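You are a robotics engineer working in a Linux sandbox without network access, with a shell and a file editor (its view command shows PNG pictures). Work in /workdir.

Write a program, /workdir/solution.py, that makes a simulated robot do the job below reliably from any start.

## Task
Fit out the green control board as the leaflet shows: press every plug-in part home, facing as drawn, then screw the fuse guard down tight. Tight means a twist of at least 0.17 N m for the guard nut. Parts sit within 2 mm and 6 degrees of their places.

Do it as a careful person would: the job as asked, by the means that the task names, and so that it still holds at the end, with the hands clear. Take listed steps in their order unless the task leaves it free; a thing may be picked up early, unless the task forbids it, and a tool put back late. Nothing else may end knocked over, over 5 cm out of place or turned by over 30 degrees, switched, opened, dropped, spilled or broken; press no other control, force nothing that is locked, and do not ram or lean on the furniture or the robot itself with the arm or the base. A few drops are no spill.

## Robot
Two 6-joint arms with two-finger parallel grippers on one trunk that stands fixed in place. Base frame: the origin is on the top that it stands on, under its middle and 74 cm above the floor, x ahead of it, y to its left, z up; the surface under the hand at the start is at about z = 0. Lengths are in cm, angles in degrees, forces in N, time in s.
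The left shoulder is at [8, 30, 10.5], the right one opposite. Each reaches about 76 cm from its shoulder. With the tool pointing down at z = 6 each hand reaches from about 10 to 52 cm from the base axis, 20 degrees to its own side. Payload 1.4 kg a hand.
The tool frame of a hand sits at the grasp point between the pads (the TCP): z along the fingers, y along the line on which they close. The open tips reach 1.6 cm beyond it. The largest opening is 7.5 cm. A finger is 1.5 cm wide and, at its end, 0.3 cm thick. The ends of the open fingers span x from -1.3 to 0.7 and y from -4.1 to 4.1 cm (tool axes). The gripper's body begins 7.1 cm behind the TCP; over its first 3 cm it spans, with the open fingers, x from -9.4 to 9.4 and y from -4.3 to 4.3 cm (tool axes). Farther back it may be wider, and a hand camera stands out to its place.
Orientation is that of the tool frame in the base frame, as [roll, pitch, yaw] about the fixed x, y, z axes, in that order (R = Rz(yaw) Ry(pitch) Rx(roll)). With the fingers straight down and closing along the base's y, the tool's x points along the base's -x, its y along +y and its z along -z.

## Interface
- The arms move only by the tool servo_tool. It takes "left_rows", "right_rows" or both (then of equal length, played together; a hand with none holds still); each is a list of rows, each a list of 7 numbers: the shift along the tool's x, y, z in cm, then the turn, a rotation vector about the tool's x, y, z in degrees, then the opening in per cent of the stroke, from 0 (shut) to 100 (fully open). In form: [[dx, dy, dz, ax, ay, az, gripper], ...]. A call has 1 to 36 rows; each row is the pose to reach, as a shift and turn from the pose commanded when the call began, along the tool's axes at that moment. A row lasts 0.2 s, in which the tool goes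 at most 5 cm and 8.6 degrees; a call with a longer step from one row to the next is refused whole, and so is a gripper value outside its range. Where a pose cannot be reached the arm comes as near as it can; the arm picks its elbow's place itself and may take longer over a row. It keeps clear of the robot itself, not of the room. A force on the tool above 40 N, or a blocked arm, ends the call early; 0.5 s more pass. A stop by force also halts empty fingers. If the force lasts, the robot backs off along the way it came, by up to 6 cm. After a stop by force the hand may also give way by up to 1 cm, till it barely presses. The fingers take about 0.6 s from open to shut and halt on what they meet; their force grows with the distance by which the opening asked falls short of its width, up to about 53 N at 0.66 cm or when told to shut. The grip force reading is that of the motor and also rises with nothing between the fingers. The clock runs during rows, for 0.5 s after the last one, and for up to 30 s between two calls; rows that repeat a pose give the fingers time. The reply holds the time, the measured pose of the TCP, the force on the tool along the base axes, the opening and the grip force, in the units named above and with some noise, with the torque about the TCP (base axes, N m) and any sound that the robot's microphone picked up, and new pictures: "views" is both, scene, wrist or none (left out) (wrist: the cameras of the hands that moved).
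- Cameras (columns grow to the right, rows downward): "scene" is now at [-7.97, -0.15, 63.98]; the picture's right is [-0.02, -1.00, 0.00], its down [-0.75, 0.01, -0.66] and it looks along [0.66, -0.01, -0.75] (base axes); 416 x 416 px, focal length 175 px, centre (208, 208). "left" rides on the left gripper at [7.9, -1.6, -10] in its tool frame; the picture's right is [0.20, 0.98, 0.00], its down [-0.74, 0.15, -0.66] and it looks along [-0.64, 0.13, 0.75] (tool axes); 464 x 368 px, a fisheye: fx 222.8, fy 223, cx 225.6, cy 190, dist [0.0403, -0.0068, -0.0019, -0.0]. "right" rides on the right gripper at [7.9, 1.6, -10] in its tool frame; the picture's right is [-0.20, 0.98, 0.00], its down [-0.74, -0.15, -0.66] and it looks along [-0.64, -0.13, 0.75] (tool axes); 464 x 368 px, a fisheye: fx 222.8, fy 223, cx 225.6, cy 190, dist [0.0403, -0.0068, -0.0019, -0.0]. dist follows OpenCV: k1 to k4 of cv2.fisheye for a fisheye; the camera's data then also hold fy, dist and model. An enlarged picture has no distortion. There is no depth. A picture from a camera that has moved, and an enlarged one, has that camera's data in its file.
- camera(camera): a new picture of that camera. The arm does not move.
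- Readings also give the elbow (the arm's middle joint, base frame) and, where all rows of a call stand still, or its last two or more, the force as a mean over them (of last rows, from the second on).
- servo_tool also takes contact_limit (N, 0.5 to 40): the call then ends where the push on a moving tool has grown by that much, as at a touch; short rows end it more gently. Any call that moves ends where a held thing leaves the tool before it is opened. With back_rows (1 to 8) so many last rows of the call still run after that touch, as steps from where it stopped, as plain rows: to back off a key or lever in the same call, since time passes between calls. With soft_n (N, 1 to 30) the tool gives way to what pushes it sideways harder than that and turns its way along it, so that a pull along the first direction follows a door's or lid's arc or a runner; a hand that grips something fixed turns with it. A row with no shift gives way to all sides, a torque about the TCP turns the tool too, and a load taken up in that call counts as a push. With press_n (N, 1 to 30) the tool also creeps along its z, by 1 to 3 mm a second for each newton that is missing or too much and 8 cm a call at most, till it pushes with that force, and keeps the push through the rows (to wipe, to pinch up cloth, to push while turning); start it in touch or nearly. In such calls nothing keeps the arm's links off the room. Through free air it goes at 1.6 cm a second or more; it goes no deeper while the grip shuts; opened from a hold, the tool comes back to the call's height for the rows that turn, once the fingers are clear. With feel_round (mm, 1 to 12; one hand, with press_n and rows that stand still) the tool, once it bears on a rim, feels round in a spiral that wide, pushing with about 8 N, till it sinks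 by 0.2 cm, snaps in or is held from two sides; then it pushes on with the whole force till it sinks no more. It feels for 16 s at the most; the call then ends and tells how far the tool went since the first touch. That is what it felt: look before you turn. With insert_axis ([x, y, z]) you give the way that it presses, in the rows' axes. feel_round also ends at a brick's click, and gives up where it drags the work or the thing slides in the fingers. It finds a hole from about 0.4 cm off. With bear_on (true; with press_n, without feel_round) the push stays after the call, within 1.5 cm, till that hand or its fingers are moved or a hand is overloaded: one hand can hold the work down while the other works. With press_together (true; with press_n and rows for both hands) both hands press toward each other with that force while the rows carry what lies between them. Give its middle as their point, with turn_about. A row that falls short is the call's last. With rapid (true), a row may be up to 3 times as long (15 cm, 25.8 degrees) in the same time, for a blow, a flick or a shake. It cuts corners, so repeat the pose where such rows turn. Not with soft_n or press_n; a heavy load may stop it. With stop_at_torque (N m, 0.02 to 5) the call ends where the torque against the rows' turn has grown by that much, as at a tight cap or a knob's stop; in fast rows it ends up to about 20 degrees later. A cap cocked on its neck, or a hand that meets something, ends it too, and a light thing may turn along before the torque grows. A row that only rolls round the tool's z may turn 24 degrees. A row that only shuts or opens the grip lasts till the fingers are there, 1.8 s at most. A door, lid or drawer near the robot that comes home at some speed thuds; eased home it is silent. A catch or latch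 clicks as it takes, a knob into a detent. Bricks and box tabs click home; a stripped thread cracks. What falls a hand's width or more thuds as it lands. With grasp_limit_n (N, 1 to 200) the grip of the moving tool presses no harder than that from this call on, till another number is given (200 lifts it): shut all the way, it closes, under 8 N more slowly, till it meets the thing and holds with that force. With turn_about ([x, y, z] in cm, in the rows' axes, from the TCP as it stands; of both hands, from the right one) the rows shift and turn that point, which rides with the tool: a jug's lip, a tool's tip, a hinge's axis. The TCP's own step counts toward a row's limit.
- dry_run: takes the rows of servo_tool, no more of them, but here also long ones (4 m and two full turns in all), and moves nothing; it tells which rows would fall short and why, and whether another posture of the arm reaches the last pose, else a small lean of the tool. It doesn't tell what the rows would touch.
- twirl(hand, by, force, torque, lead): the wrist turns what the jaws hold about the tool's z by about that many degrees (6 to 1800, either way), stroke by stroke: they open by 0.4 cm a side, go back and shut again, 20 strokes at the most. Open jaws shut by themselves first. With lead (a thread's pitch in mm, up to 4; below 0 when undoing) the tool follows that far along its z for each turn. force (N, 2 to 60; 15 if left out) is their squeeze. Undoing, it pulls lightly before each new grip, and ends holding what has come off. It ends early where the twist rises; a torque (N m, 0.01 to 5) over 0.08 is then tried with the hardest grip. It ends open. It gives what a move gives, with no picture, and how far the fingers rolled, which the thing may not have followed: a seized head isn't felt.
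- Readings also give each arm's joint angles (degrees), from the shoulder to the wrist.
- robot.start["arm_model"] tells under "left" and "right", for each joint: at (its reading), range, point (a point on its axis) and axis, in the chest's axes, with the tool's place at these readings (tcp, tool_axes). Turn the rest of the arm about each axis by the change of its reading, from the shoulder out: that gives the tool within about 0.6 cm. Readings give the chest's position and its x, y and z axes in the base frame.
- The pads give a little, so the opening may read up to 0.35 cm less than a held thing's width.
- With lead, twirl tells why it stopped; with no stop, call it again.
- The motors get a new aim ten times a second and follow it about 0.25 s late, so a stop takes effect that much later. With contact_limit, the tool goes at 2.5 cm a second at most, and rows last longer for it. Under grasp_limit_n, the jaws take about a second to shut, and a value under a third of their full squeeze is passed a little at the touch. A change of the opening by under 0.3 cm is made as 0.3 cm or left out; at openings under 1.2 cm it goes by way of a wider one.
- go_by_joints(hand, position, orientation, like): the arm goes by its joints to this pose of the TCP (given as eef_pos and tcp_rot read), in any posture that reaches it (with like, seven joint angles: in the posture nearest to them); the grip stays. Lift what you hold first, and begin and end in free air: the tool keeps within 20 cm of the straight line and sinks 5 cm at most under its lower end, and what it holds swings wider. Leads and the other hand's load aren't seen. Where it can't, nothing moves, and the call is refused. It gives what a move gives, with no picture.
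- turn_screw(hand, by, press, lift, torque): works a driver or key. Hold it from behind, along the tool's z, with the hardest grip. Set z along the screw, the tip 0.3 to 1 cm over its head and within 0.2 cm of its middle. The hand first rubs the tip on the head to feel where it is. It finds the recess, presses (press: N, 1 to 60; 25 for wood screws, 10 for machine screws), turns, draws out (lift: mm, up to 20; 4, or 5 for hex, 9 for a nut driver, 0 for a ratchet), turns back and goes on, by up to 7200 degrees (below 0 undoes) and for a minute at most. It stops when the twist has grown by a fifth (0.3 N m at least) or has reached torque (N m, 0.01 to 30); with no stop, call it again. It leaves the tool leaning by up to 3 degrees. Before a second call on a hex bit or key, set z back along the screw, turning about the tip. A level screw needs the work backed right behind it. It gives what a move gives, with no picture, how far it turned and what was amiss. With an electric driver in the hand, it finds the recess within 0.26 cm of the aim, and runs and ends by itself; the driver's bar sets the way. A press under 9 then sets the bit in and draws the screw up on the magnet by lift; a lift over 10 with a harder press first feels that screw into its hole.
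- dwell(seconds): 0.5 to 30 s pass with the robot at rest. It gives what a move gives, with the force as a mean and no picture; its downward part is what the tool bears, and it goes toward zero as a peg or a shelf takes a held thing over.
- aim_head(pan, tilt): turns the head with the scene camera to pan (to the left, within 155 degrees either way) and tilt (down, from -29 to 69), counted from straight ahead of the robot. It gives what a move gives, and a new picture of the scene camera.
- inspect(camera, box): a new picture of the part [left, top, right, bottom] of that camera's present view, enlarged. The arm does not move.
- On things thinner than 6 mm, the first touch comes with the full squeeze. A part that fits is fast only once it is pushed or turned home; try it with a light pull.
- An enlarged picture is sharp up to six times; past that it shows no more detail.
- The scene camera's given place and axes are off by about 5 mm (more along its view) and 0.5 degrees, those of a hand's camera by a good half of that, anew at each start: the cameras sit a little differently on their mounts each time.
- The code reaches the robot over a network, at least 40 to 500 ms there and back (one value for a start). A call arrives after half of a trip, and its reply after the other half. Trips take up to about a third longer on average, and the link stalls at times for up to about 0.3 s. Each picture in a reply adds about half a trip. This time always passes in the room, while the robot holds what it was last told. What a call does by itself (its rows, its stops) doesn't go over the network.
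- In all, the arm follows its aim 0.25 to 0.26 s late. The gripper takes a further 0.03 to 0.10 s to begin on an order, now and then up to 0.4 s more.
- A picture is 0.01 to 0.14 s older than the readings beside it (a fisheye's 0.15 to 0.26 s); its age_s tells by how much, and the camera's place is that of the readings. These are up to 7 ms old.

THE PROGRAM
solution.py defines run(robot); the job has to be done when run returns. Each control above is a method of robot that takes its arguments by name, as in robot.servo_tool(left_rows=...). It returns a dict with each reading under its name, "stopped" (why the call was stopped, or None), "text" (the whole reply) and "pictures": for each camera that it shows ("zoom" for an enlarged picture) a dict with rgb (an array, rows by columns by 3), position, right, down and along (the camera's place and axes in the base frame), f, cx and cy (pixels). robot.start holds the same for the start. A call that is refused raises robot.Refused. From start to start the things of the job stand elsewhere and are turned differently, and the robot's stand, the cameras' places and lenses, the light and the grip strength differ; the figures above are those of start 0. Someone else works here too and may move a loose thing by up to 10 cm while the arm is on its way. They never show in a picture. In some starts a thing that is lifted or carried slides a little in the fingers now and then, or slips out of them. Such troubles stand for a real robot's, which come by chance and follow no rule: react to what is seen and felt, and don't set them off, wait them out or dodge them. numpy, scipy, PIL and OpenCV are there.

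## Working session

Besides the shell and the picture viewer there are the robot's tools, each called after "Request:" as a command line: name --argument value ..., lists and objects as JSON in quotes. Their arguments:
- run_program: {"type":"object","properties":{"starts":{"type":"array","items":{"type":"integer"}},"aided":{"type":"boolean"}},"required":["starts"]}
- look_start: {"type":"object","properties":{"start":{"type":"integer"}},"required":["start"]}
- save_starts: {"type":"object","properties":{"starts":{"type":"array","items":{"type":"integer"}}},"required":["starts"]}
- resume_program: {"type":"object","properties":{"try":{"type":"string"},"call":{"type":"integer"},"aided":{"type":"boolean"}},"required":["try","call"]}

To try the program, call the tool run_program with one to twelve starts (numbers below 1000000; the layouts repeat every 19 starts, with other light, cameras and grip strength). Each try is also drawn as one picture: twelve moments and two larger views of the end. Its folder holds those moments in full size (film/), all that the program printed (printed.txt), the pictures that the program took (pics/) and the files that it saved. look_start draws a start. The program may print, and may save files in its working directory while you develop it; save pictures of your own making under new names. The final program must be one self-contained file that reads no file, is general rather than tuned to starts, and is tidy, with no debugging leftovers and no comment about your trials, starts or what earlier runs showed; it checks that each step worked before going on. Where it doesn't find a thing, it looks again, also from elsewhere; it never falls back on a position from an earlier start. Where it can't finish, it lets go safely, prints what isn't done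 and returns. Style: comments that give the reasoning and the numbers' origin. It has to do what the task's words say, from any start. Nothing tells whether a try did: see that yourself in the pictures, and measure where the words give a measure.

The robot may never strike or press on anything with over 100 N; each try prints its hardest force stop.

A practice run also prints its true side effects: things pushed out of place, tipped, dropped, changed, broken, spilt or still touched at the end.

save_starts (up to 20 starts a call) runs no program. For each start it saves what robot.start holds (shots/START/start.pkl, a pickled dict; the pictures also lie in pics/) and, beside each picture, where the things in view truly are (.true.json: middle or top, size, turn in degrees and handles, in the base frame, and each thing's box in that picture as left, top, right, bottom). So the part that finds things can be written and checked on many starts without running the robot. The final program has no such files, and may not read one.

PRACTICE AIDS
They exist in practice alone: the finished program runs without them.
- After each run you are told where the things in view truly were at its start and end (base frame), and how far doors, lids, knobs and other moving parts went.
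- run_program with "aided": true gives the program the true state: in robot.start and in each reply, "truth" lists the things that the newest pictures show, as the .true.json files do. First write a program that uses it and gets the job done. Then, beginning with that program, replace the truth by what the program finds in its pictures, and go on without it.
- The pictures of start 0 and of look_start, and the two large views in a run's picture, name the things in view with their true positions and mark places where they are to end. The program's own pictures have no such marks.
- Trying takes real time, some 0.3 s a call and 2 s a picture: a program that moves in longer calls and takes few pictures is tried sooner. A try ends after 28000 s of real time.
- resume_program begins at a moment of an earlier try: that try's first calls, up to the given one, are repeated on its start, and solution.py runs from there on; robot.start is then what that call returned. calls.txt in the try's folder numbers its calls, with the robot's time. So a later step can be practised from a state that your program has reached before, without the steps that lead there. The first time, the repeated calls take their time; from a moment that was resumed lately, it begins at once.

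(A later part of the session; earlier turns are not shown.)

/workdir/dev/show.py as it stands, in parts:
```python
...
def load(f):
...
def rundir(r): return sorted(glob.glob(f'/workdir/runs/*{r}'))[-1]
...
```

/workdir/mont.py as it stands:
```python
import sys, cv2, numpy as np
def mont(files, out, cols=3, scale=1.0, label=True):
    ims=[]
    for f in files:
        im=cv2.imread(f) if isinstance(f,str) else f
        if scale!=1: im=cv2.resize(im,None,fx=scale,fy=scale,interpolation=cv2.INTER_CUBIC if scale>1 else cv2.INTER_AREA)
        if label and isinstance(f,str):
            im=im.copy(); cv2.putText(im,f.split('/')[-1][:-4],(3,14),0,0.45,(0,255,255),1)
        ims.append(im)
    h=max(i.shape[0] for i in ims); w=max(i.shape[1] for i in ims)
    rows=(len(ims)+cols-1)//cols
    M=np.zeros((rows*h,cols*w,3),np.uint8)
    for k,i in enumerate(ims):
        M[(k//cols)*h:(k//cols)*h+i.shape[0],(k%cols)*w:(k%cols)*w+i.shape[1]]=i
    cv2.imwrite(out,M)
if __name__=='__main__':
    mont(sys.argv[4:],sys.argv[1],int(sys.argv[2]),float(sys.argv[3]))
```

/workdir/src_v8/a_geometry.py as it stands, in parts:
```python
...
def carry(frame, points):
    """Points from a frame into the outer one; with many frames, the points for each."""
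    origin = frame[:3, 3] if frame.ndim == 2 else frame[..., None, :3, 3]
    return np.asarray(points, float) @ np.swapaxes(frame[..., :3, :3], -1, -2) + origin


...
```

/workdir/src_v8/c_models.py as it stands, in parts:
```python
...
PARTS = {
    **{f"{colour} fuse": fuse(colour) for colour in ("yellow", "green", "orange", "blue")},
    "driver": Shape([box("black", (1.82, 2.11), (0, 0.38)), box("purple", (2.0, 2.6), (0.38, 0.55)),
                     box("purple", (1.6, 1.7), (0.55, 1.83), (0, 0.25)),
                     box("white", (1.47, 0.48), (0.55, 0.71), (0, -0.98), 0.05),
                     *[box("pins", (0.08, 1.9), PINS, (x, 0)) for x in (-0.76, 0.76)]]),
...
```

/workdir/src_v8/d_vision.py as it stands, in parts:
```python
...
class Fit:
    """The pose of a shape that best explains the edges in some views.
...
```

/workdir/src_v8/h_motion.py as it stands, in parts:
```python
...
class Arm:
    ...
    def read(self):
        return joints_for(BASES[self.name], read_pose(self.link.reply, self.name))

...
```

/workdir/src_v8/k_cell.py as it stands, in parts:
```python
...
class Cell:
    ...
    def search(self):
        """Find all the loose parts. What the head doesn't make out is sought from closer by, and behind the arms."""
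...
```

View /workdir/runs/026_start103/film.png

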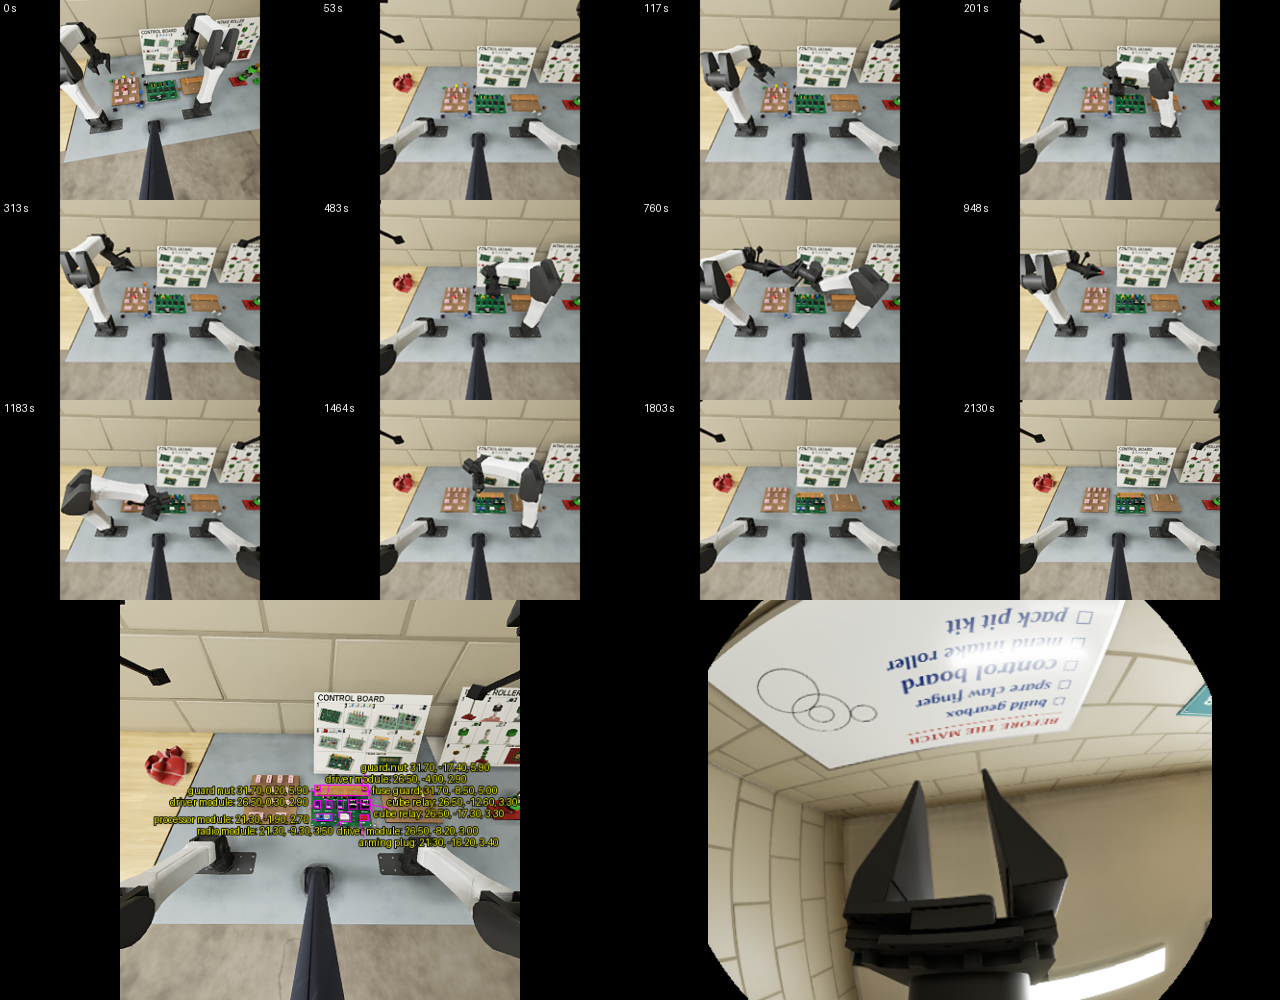

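```bash
cd /workdir; W=260 ./L 026_start108 | grep -E 'calibration [0-9]' | tail -1;  W=170 ./L 026_start108 | grep -E ' go | rest ' | sed -n '/^ 151/,$p' | head -24; cd dev; python show.py 026_start108 35 37 38 44 45 51 52 x0.8
```

```text
  94 c60 calibration 1.19 [1.08 0.21 0.64] [-0.1  0.3 -0.6  0.5  1.8 -2.5] [ 0.   2.1 -0.   2.5  3.5 -0. ] [ 0.3 -0.  -0.   0.2  0.1 -0. ] [ 0.1 -0.1  0.4  0.1 -0.  -0. ] [-0.1 -0.   0.1 -0.3 -0.8 -0. ] [-0.1 -0.   0.7  1.1  0.6  2.6] [ 0.   0.9  0.   0.9  1.2
 151 c93 rest yellow fuse 0.17 -0.17
 151 c93 go left 2 [  6.84  49.55  36.87  84.56 -28.02  66.53]
 173 c105 go left 1 [  0. -40.  85.  10.   0.   0.]
 177 c117 go left 1 [  9.54  47.72  33.96  91.59  -6.77 -83.16]
 196 c119 go left 2 [  23.21   43.56   52.1    84.02  -35.98 -102.53]
 200 c122 rest yellow fuse 0.65 -0.65
 200 c122 go left 1 [  11.02   54.08   31.93   91.66  -15.43 -107.12]
 219 c133 go left 1 [  0. -40.  85.  10.   0.   0.]
 225 c146 go left 1 [ 14.88  33.74  62.47  65.44 -18.91 -77.32]
 244 c148 go left 2 [  26.39   42.15   57.     77.44  -43.5  -102.45]
 248 c151 rest yellow fuse 0.53 -0.53
 248 c151 go left 2 [ -0.2   55.43  25.28  86.22   5.49 -27.31]
```

View /workdir/tmp/a.png

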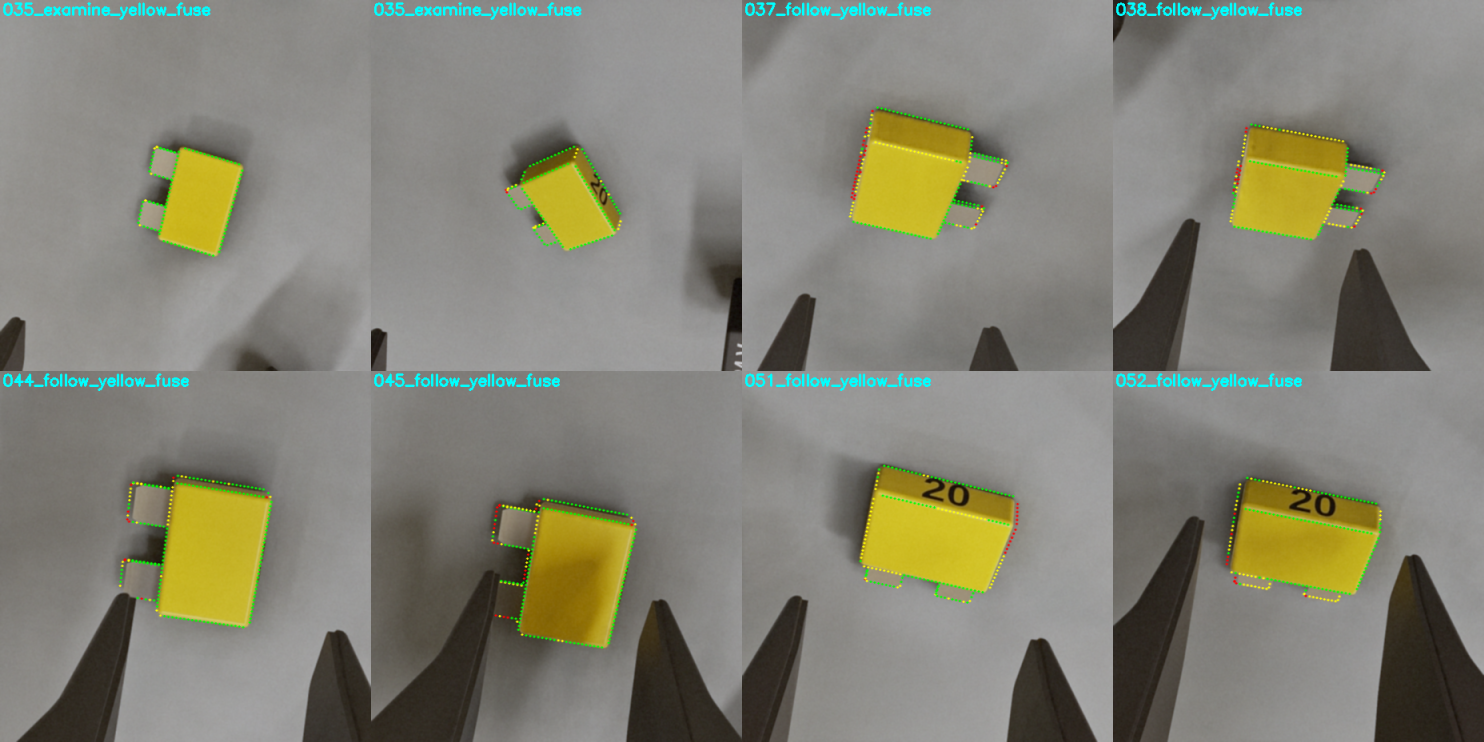

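```bash
cd /workdir/dev; cat show.py | head -30; cat > z1.py <<'E'
from eng import *
import re
from show import load
for run in sys.argv[1:]:
    L=open('/workdir/runs/%s/log.txt'%run).read().splitlines(); sunk={}
    first=True
    for i,l in enumerate(L):
        m=re.search(r' rest (.*) (\S+) (\S+)$',l)
        if m: sunk[m.group(1)]=(float(m.group(2)),float(m.group(3))); 
        m=re.search(r'#(\d+) follow (.*) sup',l)
        if m and 'sighted' in L[i+1] and not any('offered' in x for x in L[i-4:i]):
            d=load(run,int(m.group(1))); name=m.group(2)
            if name=='guard': continue
            if 'run ' not in L[i-2] and 'run ' not in L[i-3]: g0=d['guess']; out=[]
            V=d['views']; sh=PARTS[name]; z0=carry(g0,sh.middle)[2]
            f=Fit(V,sh,d['frame'],d['others'],.3,(1,1,1,2,2,2)); f=Fit(V,sh,f.frame,d['others'],.15,(1,1,1,2,2,2))
            out.append('used %5.2f free %5.2f (%.2f)'%(carry(d['frame'],sh.middle)[2]-z0,f.pivot[2]-z0,f.support))
            if len(out)==2:
                ih=next((re.search(r'in hand (\[.*?\])',x).group(1) for x in L[i:i+9] if 'in hand' in x),'')
                print(run[-3:],V[0].picture['hand'][0],'%-11s'%name,f.pivot[:2].round(),'sunk %5.2f'%sunk.get(name,(9,9))[0],*out,ih)
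E
sed -n '30,80p' show.py
```

```text
"""python show.py RUN_DIR ids|pattern...  -> tmp/a.png"""
from eng import *
def shape_of(n): return fingers(round(n[1],2)) if isinstance(n,tuple) else LUMP if n=='lump' else {**PARTS,**FIXTURES}.get(n)
def load(f):
    d=pickle.load(open(f,'rb')); V=[]
    for v in d['views']:
        p=dict(v['p']); p['rgb']=cv2.imdecode(p['rgb'],1); V.append(View(p,v['camera'],v['grey'],list(STUFFS)[v['mat']]))
    d['views']=V
    for k in('others','models'):
        if k in d: d[k]=[(shape_of(n),fr) for n,fr in d[k] if shape_of(n)]
    if 'name' in d: d['shape']=shape_of(d['name'])
    return d
def pics(f,raw=False):
    d=load(f); out=[]
    for i,v in enumerate(d['views']):
        if raw: im=draw(v,None,None)
        elif 'shape' in d: im=draw(v,d['shape'],d['frames'][i],d['others'])
        else:
            im=draw(v,None,None)
            for s,fr in d['models']:
                o=Outline(v,s,fr,[m for m in d['models'] if m[1] is not fr] if len(d['models'])<5 else (),4)
                for u in v.project(carry(fr,o.points)): cv2.circle(im,tuple(u.astype(int)),1,(255,0,255) if s is LUMP else (0,255,0),-1)
        cv2.putText(im,os.path.basename(f)[1:-4][:26],(3,18),0,.65,(255,255,0),2); out.append(im)
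    return out
def rundir(r): return sorted(glob.glob(f'/workdir/runs/*{r}'))[-1]
if __name__=='__main__':
    A=sys.argv[2:]; raw='raw' in A; sc=[float(a[1:]) for a in A if a[0]=='x']; A=[a for a in A if a!='raw' and a[0]!='x']; F=[]
    for a in A:
        D=rundir(sys.argv[1])
        if '-' in a: F+=[f for i in range(int(a.split('-')[0]),int(a.split('-')[1])+1) for f in glob.glob(f'{D}/d/{i:04d}_*')]
        if '-' in a: F+=[f for i in range(int(a.split('-')[0]),int(a.split('-')[1])+1) for f in glob.glob(f'{D}/d/{i:04d}_*')]
        else: F+=sorted(glob.glob(f'{D}/d/{int(a):04d}_*' if a.isdigit() else f'{D}/d/*_{a}*'))
    ims=[im for f in F if 'tiles' not in f for im in pics(f,raw)]
    s=sc[0] if sc else .8 if ims[0].shape[1]>1000 else .6 if len(ims)>6 else 1
    mont(ims,'/workdir/tmp/a.png',max(1,min(len(ims),int(1750/s/ims[0].shape[1]))),s)
```

```bash
cd /workdir/dev; python - <<'E'
s=open('show.py').read().splitlines(True); out=[]
for l in s:
    if out and l==out[-1]: continue
    out.append(l)
open('show.py','w').write(''.join(out)+"def byid(run,i): return load(glob.glob(f'{rundir(run)}/d/{i:04d}_*')[0])\n") if 0 else None
t=''.join(out).replace("if __name__=='__main__':","def byid(run,i): return load(glob.glob(f'{rundir(run)}/d/{i:04d}_*')[0])\nif __name__=='__main__':"); open('show.py','w').write(t)
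E
sed -i 's/from show import load/from show import byid as load/' z1.py; python z1.py 026_start103 026_start108 026_start109 026_start111
```

```text
103 l yellow fuse [44. 20.] sunk -0.13 used  0.05 free  0.12 (0.80) used  0.05 free  0.05 (0.79) [-0.05 -0.01  0.02]
103 l green fuse  [41. 29.] sunk -0.25 used  0.08 free  0.21 (0.83) used  0.14 free  0.16 (0.86) [-0.05  0.02  0.06]
103 l orange fuse [46. 13.] sunk -0.08 used  0.08 free  0.24 (0.83) used  0.15 free  0.23 (0.84) [-0.1  -0.03 -0.03]
103 l blue fuse   [27.  6.] sunk -0.14 used -0.03 free -0.09 (0.77) used -0.02 free  0.04 (0.75) [-0.05  0.01  0.03]
103 r driver      [19.  7.] sunk -0.02 used -0.00 free  0.01 (0.80) used  0.01 free  0.07 (0.76) [ 0.07  0.07 -0.08]
103 l driver      [43.  4.] sunk -0.03 used  0.06 free  0.08 (0.90) used  0.13 free  0.15 (0.95) [-0.09  0.04 -0.01]
103 r driver      [15. 25.] sunk -0.01 used -0.05 free -0.08 (0.77) used -0.01 free  0.06 (0.77) [-0.39 -0.01  0.33]
103 l relay       [19. -6.] sunk  0.21 used  0.04 free  0.15 (0.89) used  0.05 free  0.02 (0.87) [-0.1   0.01  0.16]
103 r relay       [33.  3.] sunk  0.13 used -0.01 free -0.27 (0.75) used -0.02 free -0.07 (0.70) [-0.16  0.05  0.16]
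103 l arming plug [31. 19.] sunk -0.08 used  0.02 free  0.05 (0.77) used  0.02 free  0.04 (0.77) [-0.02 -0.02 -0.01]
103 l radio       [37. 14.] sunk -0.20 used  0.02 free  0.03 (0.81) used -0.03 free -0.05 (0.82) [-0.05 -0.03  0.08]
103 l processor   [16.  8.] sunk -0.03 used  0.00 free  0.01 (0.84) used -0.00 free -0.01 (0.86) [ 0.   -0.02  0.  ]
103 r standoff    [ 19. -40.] sunk -0.21 used  0.05 free  0.28 (0.84) used  0.08 free  0.21 (0.82) [ 0.    0.06 -0.06]
103 r standoff    [ 18. -43.] sunk -0.23 used  0.03 free  0.35 (0.87) used  0.05 free  0.33 (0.87) [ 0.05  0.06 -0.18]
103 r nut         [ 26. -23.] sunk -0.08 used -0.01 free -0.37 (0.71) used -0.03 free -0.27 (0.76) [-0.09  0.05  0.01]
103 r nut         [ 24. -49.] sunk -0.19 used  0.07 free  0.35 (0.70) used  0.10 free  0.21 (0.67) [-0.13  0.02  0.07]
108 l yellow fuse [57. 29.] sunk  0.17 used -0.10 free -0.27 (0.80) used -0.19 free -0.55 (0.80) 
108 l yellow fuse [58. 30.] sunk  0.65 used -0.06 free -0.42 (0.77) used -0.11 free -0.44 (0.74) 
108 l yellow fuse [58. 30.] sunk  0.53 used -0.08 free -0.40 (0.85) used -0.19 free -0.52 (0.87) 
109 l yellow fuse [35. -2.] sunk -0.18 used  0.04 free  0.08 (0.82) used  0.09 free  0.12 (0.75) [-0.07 -0.02 -0.04]
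109 l green fuse  [ 11. -10.] sunk  0.01 used  0.02 free  0.05 (0.83) used  0.02 free  0.13 (0.85) [-0.04 -0.01  0.05]
109 l orange fuse [33. 26.] sunk -0.14 used  0.05 free  0.10 (0.86) used  0.04 free  0.03 (0.82) [-0.06 -0.01  0.07]
109 r blue fuse   [50. -9.] sunk -0.09 used  0.01 free  0.03 (0.80) used -0.03 free -0.04 (0.80) [-0.01  0.03 -0.1 ]
109 l blue fuse   [15. 10.] sunk  0.02 used  0.01 free  0.07 (0.78) used -0.00 free -0.03 (0.73) 
109 r driver      [ 43. -18.] sunk  0.22 used -0.01 free -0.19 (0.74) used -0.01 free  0.07 (0.63) [ 0.07  0.02 -0.09]
109 r driver      [ 45. -24.] sunk -0.01 used  0.01 free  0.01 (0.88) used -0.01 free -0.02 (0.88) [-0.01  0.   -0.01]
109 l driver      [51. 26.] sunk -0.17 used  0.01 free  0.01 (0.80) used  0.01 free  0.01 (0.80) [ 0.03  0.01 -0.17]
109 r relay       [ 49. -15.] sunk  0.13 used -0.12 free -0.20 (0.90) used -0.15 free -0.06 (0.80) [-0.11 -0.01  0.02]
109 r relay       [21.  6.] sunk  0.24 used -0.11 free -0.18 (0.87) used -0.17 free -0.21 (0.85) [ 0.04 -0.02 -0.07]
109 l arming plug [27.  1.] sunk  0.08 used  0.06 free  0.18 (0.74) used  0.07 free  0.10 (0.73) [-0.06 -0.02  0.01]
109 r radio       [45. -3.] sunk  0.01 used -0.01 free -0.09 (0.79) used -0.04 free -0.06 (0.79) [-0.09  0.01  0.03]
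109 l processor   [23. 19.] sunk -0.06 used -0.01 free -0.03 (0.86) used -0.03 free -0.05 (0.86) [ 0.33 -0.    0.1 ]
109 r standoff    [ 20. -13.] sunk -0.05 used -0.00 free  0.04 (0.76) used -0.01 free -0.04 (0.70) [-0.03  0.03 -0.04]
109 r standoff    [ 42. -28.] sunk -0.07 used  0.00 free  0.01 (0.81) used  0.00 free  0.08 (0.78) [-0.11  0.02  0.01]
109 r nut         [ 20. -21.] sunk -0.10 used  0.04 free  0.13 (0.74) used  0.04 free  0.05 (0.75) [-0.12 -0.    0.15]
109 l nut         [19.  7.] sunk -0.14 used  0.08 free  0.18 (0.67) used  0.11 free -0.19 (0.68) [-0.16  0.03  0.2 ]
109 r nut         [ 19. -37.] sunk -0.26 used  0.07 free  0.29 (0.71) used  0.12 free  0.19 (0.70) [-0.08  0.02  0.04]
111 r yellow fuse [ 46. -24.] sunk -0.32 used  0.04 free  0.30 (0.80) used  0.07 free  0.16 (0.77) [ 0.02 -0.04 -0.02]
111 l green fuse  [33. -1.] sunk -0.44 used -0.09 free -0.30 (0.80) used -0.16 free -0.36 (0.88) 
111 l orange fuse [54. 16.] sunk -0.01 used  0.04 free  0.15 (0.84) used  0.09 free  0.18 (0.83) [-0.03 -0.    0.03]
111 r blue fuse   [ 6. -7.] sunk -0.22 used  0.06 free  0.07 (0.82) used  0.12 free  0.16 (0.66) 
```

```bash
cd /workdir/dev; python - <<'E'
from eng import *
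f=open('/workdir/runs/026_start108/rec.pkl','rb'); R=[]
try:
    while 1: R.append(pickle.load(f))
except EOFError: pass
np.set_printoptions(precision=1)
for k,d in R[-22:-10]: print(k,d['aim'],d['read'],d.get('goal',''),d.get('n',''))
E
tail -22 ../runs/026_start108/calls.txt | head -6 | cut -c1-300; cd ..; W=170 ./L 026_start111 | grep -vE 'facings| rest |calibration|fingers sup' | sed -n '/STEP blue/,$p' | head -50
```

```text
run [  0.9  61.5  20.   87.9   1.6 -23.7] [  0.4  60.8  18.5  89.4   2.5 -24.7] [  0.1  61.4  18.5  89.9   4.4 -27. ] 
play [  0.8  67.2  14.   92.1   2.4 -24.1] [  0.3  66.2  12.7  98.1   3.  -24.4]  14
run [  0.8  67.2  14.   92.1   2.4 -24.1] [  0.3  66.2  12.7  98.1   3.  -24.4] [ -0.2  67.7   9.8  94.3   5.2 -27.5] 
play [  0.7  67.4  14.   87.7   4.5 -25.7] [  0.4  65.8  13.5  95.4   3.1 -24.5]  9
play [  0.4  65.8  14.   95.4   3.1 -24.5] [  0.3  65.6  12.7  95.5   2.9 -24.5]  2
play [  0.4  65.8  14.   95.4   3.1 -24.5] [  0.3  65.7  12.3  95.9   2.9 -24.5]  1
play [  0.3  65.7  14.   95.9   2.9 -24.5] [  0.2  65.6  13.7  95.8   2.9 -24.6]  2
play [  0.3  65.7  14.   95.9   2.9 -24.5] [  0.1  65.5  13.9  95.7   2.9 -24.6]  1
play [  0.1  65.5  14.   95.7   2.9 -24.6] [  0.1  65.1  13.7  95.9   2.9 -24.5]  2
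play [  0.1  65.5  14.   95.7   2.9 -24.6] [  0.1  65.2  13.7  96.    2.9 -24.5]  1
play [  0.1  65.2  14.   96.    2.9 -24.5] [  0.2  65.6  12.9  96.5   2.8 -24.4]  2
play [  0.1  65.2  14.   96.    2.9 -24.5] [  0.1  65.7  12.8  96.5   2.9 -24.5]  1
155 257.0 s servo_tool
156 257.2 s inspect
157 260.8 s servo_tool
158 263.3 s servo_tool
159 264.5 s servo_tool
160 265.3 s servo_tool
 431 c239 STEP blue fuse 0
 431 c239 go right 3 [ 48.1   -4.08 113.25  80.44  29.78  46.54]
 436 c243 go right 2 [ 87.02 -37.01 123.56  71.89  -5.33  75.45]
 439 c246   #89 examine blue fuse sup 0.79 merit 6.00
 439 c246   #90 follow blue fuse sup 0.82 merit 6.00
 439 c246 plan blue fuse left inf inf right inf 0.3
 439 c246 plan blue fuse left inf inf right inf 0.3
 439 c246 anyhow blue fuse right 5.69 [ 0.  0. 20.] 0.70
 439 c246 go right 1 [ 92.94 -16.66 118.82  63.88  -7.87  50.89]
 443 c248   #91 follow blue fuse sup 0.78 merit 6.56
 443 c248 sighted [0.19 0.89]
 444 c249 KEY right hand out of reach, approached as far as the arm can row 1 (row 1: the arm would meet the robot's body; short by 0.5 cm and 1.0 degrees)
 445 c250 found aim right [ 0.03 -0.1  -0.01  0.12 -0.12 -0.08] [ 0.3 -0.2  0.6]
 445 c250 TROUBLE the right arm stopped: right hand out of reach, approached as far as the arm can
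 445 c250 STEP blue fuse 1
 445 c250 go right 2 [  0. -40.  85.  10.   0.   0.]
 450 c263   #93 head sup 0.76
 450 c263 rack 0.89 [35.06 -1.59  1.05]
 450 c263 tray 0.65 [ 33.77 -51.    -0.6 ]
 450 c263   #94 survey
 450 c263 survey guard [ 36.9 -50.5   2.3] radio [ 18.5 -19.3   1.3] relay [ 43.9 -16.5   1.6] blue fuse [ 5.6 -7.1  0.9] arming plug [21.8 -9.2  0.8] nut [ 46.8 -38.    
 450 c263 go right 1 [ 71.08 -16.21 114.17  74.6    8.84  59.68]
 469 c265 go right 2 [48.1  14.54 99.26 92.8  29.15 48.13]
 472 c268   #95 examine blue fuse sup 0.76 merit 3.46
 472 c268   #96 follow blue fuse sup 0.78 merit 3.47
 472 c268 plan blue fuse left inf inf right 5.5 0.3
 472 c268 chain 17.44 right w 2.9 dip 1.9 z [0.7 0.  0.7] left w 2.9 dip 0.7 z [-1.  0. -0.] right w 0.9 dip 1.3 z [ 0.  0. -1.]
 472 c268 go right 4 [ 63.83 -14.07 122.1   70.48  43.86 -86.44]
 483 c273   #97 follow blue fuse sup 0.82 merit 4.88
 483 c273 sighted [0.22 1.91]
 486 c274 run right 0.0 aside 0.16 short -0.07 ang 0.21
 486 c275   #98 follow blue fuse sup 0.65 merit 3.26
 486 c275 sighted [0.25 0.56]
 489 c276 run right 2.8 aside 0.10 short 0.05 ang 0.38
 489 c276 arrived [-0.09 -0.02 -0.05] 0.38 [0.5 0.3 0.7]
 490 c277 shut 2.81 2.90
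 491 c278 KEY right hand out of reach, approached as far as the arm can row 2 (row 2: the arm would meet the robot's body; short by 0.6 cm and 0.0 degrees)
 492 c279 found aim right [ 0.08 -0.06  0.01 -0.02 -0.12  0.03] [ 0.1 -0.5  0. ]
 492 c279 TROUBLE the right arm stopped: right hand out of reach, approached as far as the arm can
 492 c279 STEP blue fuse 2
 494 c281 KEY right hand out of reach, approached as far as the arm can row 1 (row 1: the arm would meet the robot's body; short by 0.4 cm and 1.0 degrees)
 495 c282 found aim right [-0.03  0.   -0.03  0.05  0.01 -0.04] [-0.1 -0.1 -0.6]
 495 c282 TROUBLE the right arm stopped: right hand out of reach, approached as far as the arm can
 495 c282 STEP blue fuse 3
 497 c284 KEY right hand out of reach, approached as far as the arm can row 1 (row 1: the arm would meet the robot's body; short by 0.4 cm and 1.0 degrees)
 498 c285 found aim right [-0.04 -0.05  0.02 -0.02 -0.01  0.08] [ 0.6  0.  -0.7]
 498 c285 TROUBLE the right arm stopped: right hand out of reach, approached as far as the arm can
 498 c285 STEP blue fuse 4
 500 c287 KEY right hand out of reach, approached as far as the arm can row 2 (row 2: the arm would meet the robot's body; short by 0.7 cm and 0.0 degrees)
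 500 c288 found aim right [ 0.07 -0.   -0.05  0.08  0.01 -0.04] [1.1 0.1 0.4]
```

```bash
cd /workdir; W=150 ./L 026_start103 | grep -vE 'facings| rest |calibration|fingers (of|sup)|  #.*(follow|seat)' | sed -n '/STEP nut/,$p' | cut -c1-130 | head -150
```

```text
1379 c706 STEP nut 0
1379 c706 go right 2 [ 27.61   9.05  91.57  87.02   0.19 -30.47]
1383 c709 go right 1 [  5.85 -26.89 120.66  70.03  23.93 -58.52]
1386 c711   #255 examine nut sup 0.74 merit 5.42
1386 c711   #256 tray sup 0.74
1386 c711 plan nut left inf 0.9 right 0.5 0.9
1386 c711 chain 1.82 right w 2.2 dip 1.3 z [-0.2 -0.1 -1. ]
1386 c711 go right 1 [ 14.88 -11.81 114.75  74.9   16.03 -78.23]
1390 c713 sighted [0.09 0.86]
1393 c714 run right 0.0 aside 0.12 short 0.04 ang 0.25
1393 c715 sighted [0.17 0.23]
1397 c716 run right 2.2 aside 0.10 short -0.04 ang 0.24
1397 c716 arrived [-0.06 -0.09  0.04] 0.24 [ 0.6 -0.2  0.8]
1398 c717 shut 2.18 2.25
1400 c719 in hand [-0.09  0.05  0.01] [-0.19  1.92 -0.25]
1400 c719 plan nut left inf 0.7 right 0.0 0.7
1400 c719 chain 0.68 right w 2.2 dip 1.3 z [-0.3 -0.1 -1. ]
1400 c719 go right 2 [ 49.69  24.84  63.57  81.24 -11.84  49.31]
1408 c722 run right 0.0 aside 0.27 short -0.22 ang 0.67
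1408 c723 in hand [-0.04 -0.    0.09] [ 0.06  0.19 -0.09]
1408 c723 board off [-0.07  0.34 -0.05] [-0.18 -0.21 -0.14]
1411 c724 run right 0.0 aside 0.13 short 0.16 ang 0.54
1413 c725 run right 0.0 aside 0.18 short 0.17 ang 0.54
1416 c726 run right 0.0 aside 0.06 short 0.12 ang 0.41
1418 c727 run right 0.8 aside 0.08 short 0.03 ang 0.34
1418 c727 tap [-0.07  0.03  0.49] [-0.   -0.13  0.32] F [ 0.  -2.   8.9]
1420 c728 pull 1.33 [-0.3 -0.6 -1.4]
1423 c729 run right 0.8 aside 0.08 short 0.06 ang 0.14
1423 c729 tap [-0.06  0.05  0.52] [-0.07  0.05 -0.11] F [0.  0.3 9.7]
1425 c730 pull 1.54 [ 1.4  0.3 -1. ]
1428 c731 run right 0.8 aside 0.02 short 0.21 ang 0.35
1428 c731 tap [-0.    0.02  0.67] [0.3  0.06 0.16] F [-2.4 13.   5. ]
1444 c732 KEY the right tool went since the first touch [0.0, 0.0, -0.02]
1444 c732 feel None ] | right joints allow a turn about the tool's z of: [70.0, -170.0] | the right tool went since the first touc
1445 c733 found aim right [-0.08  0.13  0.04 -0.03 -0.12 -0.05] [-0.4 -0.3  1.4]
1445 c733 felt [ 0.03 -0.04  0.53] [ 0.21 -0.21 -0.03] F [-0.4 -0.3  1.4]
1447 c734 pull 1.28 [-0.8 -0.2 -2.2]
1452 c737 run right 0.0 aside 0.16 short 0.09 ang 0.34
1452 c738 in hand [-0.02 -0.01  0.05] [-0.1   1.09  0.06]
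1452 c738 board off [-0.03  0.32 -0.05] [-0.21 -0.24 -0.21]
1455 c739 run right 0.0 aside 0.06 short -0.06 ang 0.17
1457 c740 run right 0.8 aside 0.04 short -0.03 ang 0.39
1457 c740 tap [-0.01  0.04  0.43] [-0.19  0.17  0.29] F [-0.6 -1.6  9.4]
1459 c741 pull 1.29 [ 0.4  1.1 -2.7]
1462 c742 run right 0.8 aside 0.02 short 0.01 ang 0.36
1462 c742 tap [-0.    0.02  0.47] [ 0.03  0.06 -0.36] F [0.7 0.  9.9]
1464 c743 pull 1.43 [ 0.6 -0.5 -1.5]
1466 c744 run right 0.8 aside 0.05 short 0.02 ang 0.21
1466 c744 tap [-0.03  0.03  0.48] [ 0.09 -0.02  0.19] F [-0.8  0.8  9.1]
1483 c745 KEY the right tool went since the first touch [0.0, 0.0, -0.01]
1483 c745 feel None ] | right joints allow a turn about the tool's z of: [70.0, -170.0] | the right tool went since the first touc
1484 c746 found aim right [-0.08  0.25 -0.23  0.19 -0.04 -0.03] [ 0.1 -0.8 -1. ]
1484 c746 felt [ 0.02 -0.05  0.5 ] [ 0.17 -0.48 -0.04] F [ 0.1 -0.8 -1. ]
1486 c747 pull 1.30 [-1.5  0.4 -2.3]
1491 c750 run right 0.0 aside 0.11 short 0.05 ang 0.13
1491 c751 in hand [-0.   -0.    0.02] [-0.34  1.25  0.14]
1491 c751 board off [-0.04  0.31 -0.06] [-0.14 -0.25 -0.16]
1494 c752 run right 0.0 aside 0.02 short -0.28 ang 0.48
1496 c753 run right 0.8 aside 0.20 short 0.22 ang 0.34
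1496 c753 tap [-0.03 -0.2   0.68] [-0.33  0.01 -0.09] F [0.4 1.5 9.5]
1498 c754 pull 1.25 [ 0.9  0.9 -1.6]
1501 c755 run right 0.8 aside 0.01 short 0.03 ang 0.38
1501 c755 tap [0.01 0.01 0.49] [ 0.14 -0.17 -0.31] F [ 0.4 -1.9  6.8]
1502 c756 pull 1.45 [ 0.2 -0.7 -0.9]
1505 c757 run right 0.8 aside 0.26 short 0.25 ang 0.51
1505 c757 tap [0.16 0.21 0.71] [ 0.32 -0.36  0.17] F [-0.3  0.9  8.3]
1522 c758 KEY the right tool went since the first touch [-0.01, -0.01, -0.01]
1522 c758 feel None ght joints allow a turn about the tool's z of: [70.0, -170.0] | the right tool went since the first touch: [-0
1523 c759 found aim right [-0.04  0.17  0.01 -0.03 -0.12 -0.  ] [-0.4 -0.6  2.6]
1523 c759 felt [0.24 0.12 0.74] [ 0.42 -1.12  0.25] F [-0.4 -0.6  2.6]
1525 c760 pull 1.25 [-0.3 -0.4 -2.3]
1527 c762 TROUBLE the nut doesn't go in
1527 c762 STEP nut 1
1530 c764 pull 1.27 [-0.3 -1.5 -0.9]
1530 c764 plan nut left inf 0.9 right 0.0 0.9
1530 c764 chain 0.98 right w 2.2 dip 1.3 z [-0.3 -0.2 -0.9]
1530 c764 go right 1 [ 50.86  23.38  65.52  79.64 -14.24  50.08]
1536 c766 run right 0.0 aside 0.08 short 0.01 ang 0.40
1536 c767 in hand [-0.02 -0.    0.03] [-0.18  0.72  0.03]
1536 c767 board off [-0.01  0.32 -0.05] [-0.09 -0.27 -0.21]
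1538 c768 run right 0.0 aside 0.11 short -0.01 ang 0.46
1541 c769 run right 0.8 aside 0.10 short 0.01 ang 0.64
1541 c769 tap [0.09 0.04 0.47] [-0.2  -0.44 -0.41] F [ 0.5 -1.6  7.5]
1543 c770 pull 1.42 [-0.9 -0.8 -1.4]
1546 c771 run right 0.8 aside 0.16 short 0.22 ang 0.31
1546 c771 tap [-0.16  0.04  0.68] [-0.09  0.15  0.25] F [0.6 0.5 9. ]
1547 c772 pull 1.27 [-0.3 -1.  -1.7]
1550 c773 run right 0.8 aside 0.06 short 0.02 ang 0.18
1550 c773 tap [ 0.07 -0.    0.48] [-0.11 -0.14  0.02] F [ 0.3 -1.3  8.4]
1567 c774 KEY the right tool went since the first touch [-0.01, -0.01, -0.02]
1567 c774 feel None ght joints allow a turn about the tool's z of: [60.0, -170.0] | the right tool went since the first touch: [-0
1568 c775 found aim right [-0.02  0.01  0.22 -0.15 -0.06  0.  ] [-0.1 -0.3  1.7]
1568 c775 felt [ 0.15 -0.02  0.54] [ 0.31 -0.9  -0.39] F [-0.1 -0.3  1.7]
1570 c776 pull 1.37 [-0.5  0.  -1.9]
1574 c779 run right 0.0 aside 0.09 short -0.22 ang 0.48
1574 c780 in hand [ 0.05 -0.02  0.04] [-0.78  0.82  0.32]
1574 c780 board off [-0.03  0.29 -0.07] [-0.13 -0.22 -0.19]
1577 c781 run right 0.0 aside 0.12 short 0.11 ang 0.29
1580 c782 run right 0.0 aside 0.14 short 0.02 ang 0.23
1582 c783 run right 0.0 aside 0.16 short 0.03 ang 0.29
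1585 c784 run right 0.8 aside 0.06 short -0.00 ang 0.15
1585 c784 tap [0.05 0.03 0.46] [ 0.13 -0.06  0.02] F [-1.3 -0.6  6.8]
1586 c785 pull 1.42 [-0.3 -0.7 -1. ]
1589 c786 run right 0.8 aside 0.05 short 0.01 ang 0.26
1589 c786 tap [0.04 0.03 0.47] [-0.03 -0.08 -0.24] F [-2.  -2.2  7.9]
1591 c787 pull 1.44 [-0.5 -0.2 -1.2]
1594 c788 run right 0.8 aside 0.04 short 0.01 ang 0.31
1594 c788 tap [0.03 0.03 0.47] [-0.22  0.11  0.19] F [-0.8 -1.4  9.7]
1611 c789 KEY the right tool went since the first touch [-0.01, 0.0, -0.02]
1611 c789 feel None right joints allow a turn about the tool's z of: [60.0, -170.0] | the right tool went since the first touch: [
1612 c790 found aim right [-0.06  0.1   0.1  -0.07  0.02 -0.02] [-0.6  1.1  1.3]
1612 c790 felt [ 0.11 -0.04  0.49] [-0.01 -0.75 -0.29] F [-0.6  1.1  1.3]
1613 c791 pull 1.32 [ 0.1 -1.3 -2.1]
1618 c794 run right 0.0 aside 0.06 short -0.05 ang 0.28
1618 c795 in hand [-0.    0.   -0.02] [-0.85  0.9   0.41]
1618 c795 board off [-0.04  0.33 -0.06] [-0.15 -0.23 -0.2 ]
1621 c796 run right 0.0 aside 0.09 short 0.04 ang 0.29
1624 c797 run right 0.8 aside 0.05 short 0.01 ang 0.15
1624 c797 tap [ 0.05 -0.01  0.47] [-0.08 -0.12 -0.05] F [-0.9 -0.6  9.9]
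1626 c798 pull 0.16 [  1.5  -4.1 -16.2]
1630 c802 board off [-0.1   0.16  0.02] [-0.13 -0.16 -0.14]
1630 c802 seated [-0.03 -0.    0.55] [-0.7  -1.17 -0.24]
1630 c802 winder left 236.00
1630 c802 go right 1 [  0. -40.  85.  10.   0.   0.]
1633 c803 go left 1 [ -43.67   23.38   64.45   92.66   -0.85 -111.66]
1640 c805 run left 0.0 aside 0.11 short 0.03 ang 0.21
1640 c806 board off [0.01 0.07 0.04] [-0.39 -0.21  0.09]
1640 c806 seated [-0.01  0.    0.68] [0.07 1.1  0.05]
1643 c808 run left 0.0 aside 0.10 short -0.02 ang 0.17
1645 c809 wind 2.23 [0.13 0.04 0.16] 0.65
1650 c810 stroke 236.00 0.05
1658 c813 run left 0.0 aside 0.07 short -0.05 ang 0.07
1660 c814 wind 2.23 [0.07 0.07 0.16] 0.58
1665 c815 stroke 236.00 0.03
1673 c818 run left 0.0 aside 0.13 short 0.01 ang 0.34
1674 c819 wind 2.21 [0.09 0.03 0.15] 0.52
1679 c820 stroke 236.00 0.07
1687 c823 run left 0.0 aside 0.07 short -0.01 ang 0.40
1689 c824 wind 2.19 [0.11 0.08 0.16] 0.45
1694 c825 stroke 236.00 0.04
1702 c828 run left 0.0 aside 0.07 short 0.02 ang 0.14
1704 c829 wind 2.21 [0.08 0.07 0.03] 0.39
1709 c830 stroke 236.00 0.04
1717 c833 run left 0.0 aside 0.13 short -0.03 ang 0.25
1718 c834 wind 2.23 [0.13 0.07 0.04] 0.32
1723 c835 stroke 236.00 0.04
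1731 c838 run left 0.0 aside 0.13 short 0.00 ang 0.25
1733 c839 wind 2.19 [-0.04  0.04  0.02] 0.26
1738 c840 stroke 236.00 0.03
1746 c843 run left 0.0 aside 0.07 short -0.04 ang 0.11
```

```bash
cd /workdir; W=150 ./L 026_start103 | sed -n '/^1746/,$p' | grep -E 'STEP|wind|stroke|twist|tap|pull|seated|TROUBLE|STOP' | cut -c1-100 | awk '{printf "%s | ", $0} NR%2==0{print ""}'; echo; W=150 ./L 026_start109 | sed -n '/STEP nut/,$p' | grep -E 'tap|felt' | sed 's/.*\(tap\|felt\) //; s/ F.*//' | awk '{printf "%s ", $0} NR%4==0{print ""}' | head -14
```

```text
1748 c844 wind 2.21 [0.01 0.05 0.07] 0.19 | 1752 c845 stroke 236.00 0.04 | 
1762 c849 wind 2.19 [-0.01  0.05 -0.05] 0.13 | 1767 c850 stroke 236.00 0.05 | 
1777 c854 wind 2.19 [0.04 0.05 0.08] 0.06 | 1782 c855 stroke 236.00 0.12 | 
1791 c859 wind 2.16 [-0.02  0.03 -0.06] 0 | 1793 c860 twist 4.00 0.20 1.92 [-2.9  2.5 -1. ] | 
1794 c861 twist 8.00 0.27 2.23 [-2.   1.  -2.5] | 1796 c862 twist 12.00 0.31 3.03 [-1.5  1.1 -1.4] | 
1799 c865   #278 seated sup 0.60 merit 4.17 | 1799 c865 seated [ 0.02 -0.01  0.14] [-0.57 -2.2  -0.01] | 
1799 c865 STEP nut 0 | 1837 c885 tap [-0.08 -0.09  0.58] [-0.2   0.34 -0.04] F [ 1.3 -0.5  8.2] | 
1839 c886 pull 1.34 [ 0.9  0.1 -2. ] | 1842 c887 tap [-0.12 -0.08  0.56] [ 0.06  0.14 -0.17] F [-0.5 -1.6  7.4] | 
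1843 c888 pull 1.33 [-0.2 -0.8 -1.4] | 1846 c889 tap [-0.04 -0.05  0.58] [ 0.    0.22 -0.08] F [ 0.3 -1.4  7.1] | 
1865 c892 pull 1.21 [ 0.2  0.  -2.3] | 1876 c898 tap [-0.1  -0.01  0.56] [-0.1   0.08  0.03] F [-0.1 -1.8  7.5] | 
1878 c899 pull 1.25 [ 0.   0.6 -1.1] | 1880 c900 tap [-0.09  0.02  0.56] [-0.05 -0.01  0.04] F [-0.2 -1.8  8.5] | 
1882 c901 pull 1.31 [-0.2 -0.4 -2.6] | 1885 c902 tap [-0.01 -0.16  0.36] [-0.01  0.13 -0.13] F [ 0.2 -1.6  7.2] | 
1904 c905 pull 1.33 [ 0.  -1.  -1.6] | 1920 c913 tap [-0.04 -0.09  0.41] [-0.11  0.14  0.09] F [-0.3 -1.6  6.5] | 
1921 c914 pull 1.33 [-1.  -0.6 -2.3] | 1924 c915 tap [-0.02 -0.1   0.41] [-0.02  0.2  -0.04] F [ 0.7 -1.4  8.8] | 
1926 c916 pull 1.35 [ 0.4 -0.1 -2.2] | 1929 c917 tap [-0.05 -0.05  0.42] [-0.11  0.14  0.09] F [ 0.  -1.   7.1] | 
1948 c920 pull 0.08 [ -2.3   1.  -15.8] | 1952 c924   #292 seated sup 0.58 merit 3.45 | 
1952 c924 seated [-0.01 -0.    0.63] [-0.02  1.72 -0.15] | 1952 c924 winder right 236.00 | 
1960 c928   #294 seated sup 0.66 merit 4.50 | 1960 c928 seated [ 0.01 -0.03  0.6 ] [1.49 2.21 0.05] | 
1966 c931 wind 2.21 [-0.09  0.06  0.07] 0.60 | 1970 c932 stroke 236.00 0.07 | 
1980 c936 wind 2.21 [0.07 0.07 0.05] 0.54 | 1985 c937 stroke 236.00 0.05 | 
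1995 c941 wind 2.21 [-0.08  0.07  0.06] 0.47 | 2000 c942 stroke 236.00 0.02 | 
2010 c946 wind 2.19 [-0.09  0.09  0.18] 0.40 | 2014 c947 stroke 236.00 0.04 | 
2024 c951 wind 2.19 [-0.01  0.08 -0.02] 0.34 | 2028 c952 stroke 236.00 0.06 | 
2038 c956 wind 2.21 [ 0.02  0.07 -0.03] 0.27 | 2043 c957 stroke 236.00 0.04 | 
2053 c961 wind 2.23 [-0.06  0.06  0.15] 0.21 | 2058 c962 stroke 236.00 0.07 | 
2070 c967 wind 2.21 [-0.04  0.07  0.11] 0.14 | 2076 c968 stroke 236.00 0.06 | 
2085 c972 wind 2.23 [0.06 0.09 0.1 ] 0.08 | 2090 c973 stroke 236.00 0.04 | 
2100 c977 wind 2.19 [-0.    0.09 -0.07] 0.01 | 2104 c978 stroke 236.00 0.09 | 
2114 c982 wind 2.16 [-0.08  0.04  0.13] 0 | 2115 c983 twist 4.00 0.16 2.19 [-0.4 -2.2 -2.5] | 
2116 c984 twist 8.00 0.19 2.40 [-1.4 -1.8 -2.8] | 2118 c985 twist 12.00 0.20 2.53 [-1.4 -0.6 -3.2] | 
2120 c986 twist 16.00 0.23 2.44 [-1.2 -1.  -0.7] | 2121 c987 twist 20.00 0.26 2.76 [-1.5 -0.9 -2.2] | 
2122 c988 twist 24.00 0.31 2.92 [-0.1 -1.3 -1.4] | 2126 c991   #296 seated sup 0.70 merit 4.89 | 
2126 c991 seated [ 0.03  0.02 -0.17] [ 1.53 -0.98 -0.26] | 
[ 0.12 -0.01  0.47] [ 0.13 -0.41  0.15] [0.1  0.05 0.48] [ 0.04 -0.51  0.26] [0.06 0.07 0.49] [ 0.27 -0.25  0.04] [0.12 0.03 0.46] [-0.88 -1.34  0.34] 
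[0.07 0.01 0.48] [-0.25  0.09  0.21] [0.03 0.03 0.48] [-0.25 -0.38  0.12] [-0.    0.13  0.49] [ 0.46 -0.05 -0.03] [0.06 0.02 0.46] [-0.9  -1.53  0.48] 
[ 0.08 -0.01  0.52] [-0.08 -0.64  0.25] [0.06 0.01 0.52] [ 0.26 -0.33  0.02] [-0.2  -0.01  0.7 ] [-0.02  0.12 -0.17] [ 0.03 -0.11  0.44] [-1.29 -0.74 -0.15] 
[-0.02 -0.21  0.42] [-0.52 -0.46 -0.1 ] [-0.07 -0.13  0.41] [-0.09  0.07 -0.16] [-0.18  0.09  0.63] [-0.22 -0.05  0.09] [ 0.01 -0.04  0.36] [-1.3  -0.83  0.91] 
[ 0.15 -0.31  0.69] [-0.68 -0.73 -0.17] [-0.2   0.05  0.63] [ 0.12  0.19 -0.08] [0.05 0.17 0.65] [0.02 0.08 0.13] [-0.03 -0.13  0.39] [-1.3  -0.26  0.35] 
[ 0.17 -0.26  0.71] [-0.43 -0.39 -0.18] [ 0.02 -0.09  0.48] [-0.06 -0.21 -0.07] [-0.12  0.19  0.69] [0.26 0.21 0.21] [-0.02 -0.05  0.41] [-1.11  0.52  0.95] 
[0.06 0.1  0.57] [ 0.03 -0.32  0.02] [0.01 0.08 0.56] [ 0.06 -0.2   0.09] [0.01 0.13 0.56] [ 0.26 -0.08  0.11] [0.05 0.11 0.54] [-0.19 -0.6   0.39] 
[-0.01  0.08  0.52] [-0.08 -0.02 -0.19] [-0.03  0.06  0.52] [ 0.07 -0.04  0.04] [-0.01  0.05  0.55] [-0.02 -0.11  0.25] [-0.04  0.    0.5 ] [-0.5  -0.9   0.73] 
[-0.01  0.02  0.46] [-0.18 -0.03  0.16] [-0.02  0.04  0.45] [ 0.05  0.   -0.22] [-0.01  0.04  0.46] [-0.09 -0.21 -0.2 ] [-0.    0.01  0.44] [-0.07 -0.82 -0.06] 
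[0.01 0.09 0.53] [ 0.15 -0.45 -0.14] [0.01 0.07 0.52] [ 0.26 -0.16  0.32] [0.01 0.06 0.53] [ 0.06 -0.31  0.12] [0.07 0.05 0.5 ] [-0.31 -0.72  0.84] 
[0.03 0.03 0.5 ] [-0.14 -0.27  0.15] [-0.    0.05  0.51] [ 0.13 -0.1  -0.35] [0.01 0.06 0.5 ] [ 0.27 -0.04  0.17] [0.04 0.03 0.46] [-0.19 -0.39  0.53] 
[0.03 0.03 0.52] [-0.11 -0.06 -0.21] [0.02 0.06 0.51] [ 0.33 -0.07  0.18] [0.02 0.04 0.53] [ 0.14 -0.2  -0.13] [0.06 0.08 0.48] [-0.15 -0.58  0.59] 
[0.04 0.06 0.69] [-0.11 -0.74 -0.05] [-0.06  0.04  0.72] [-0.35 -0.25 -0.21] [-0.04  0.06  0.7 ] [ 0.13 -0.07  0.33] [0.14 0.05 0.73] [ 0.13 -1.09 -0.08] 
[-0.05  0.05  0.54] [-0.19 -0.26  0.01] [-0.02  0.04  0.56] [ 0.1  -0.18 -0.15] [-0.02  0.04  0.56] [-0.04  0.02  0.01] [0.14 0.01 0.59] [-0.12 -1.    0.26] 
```

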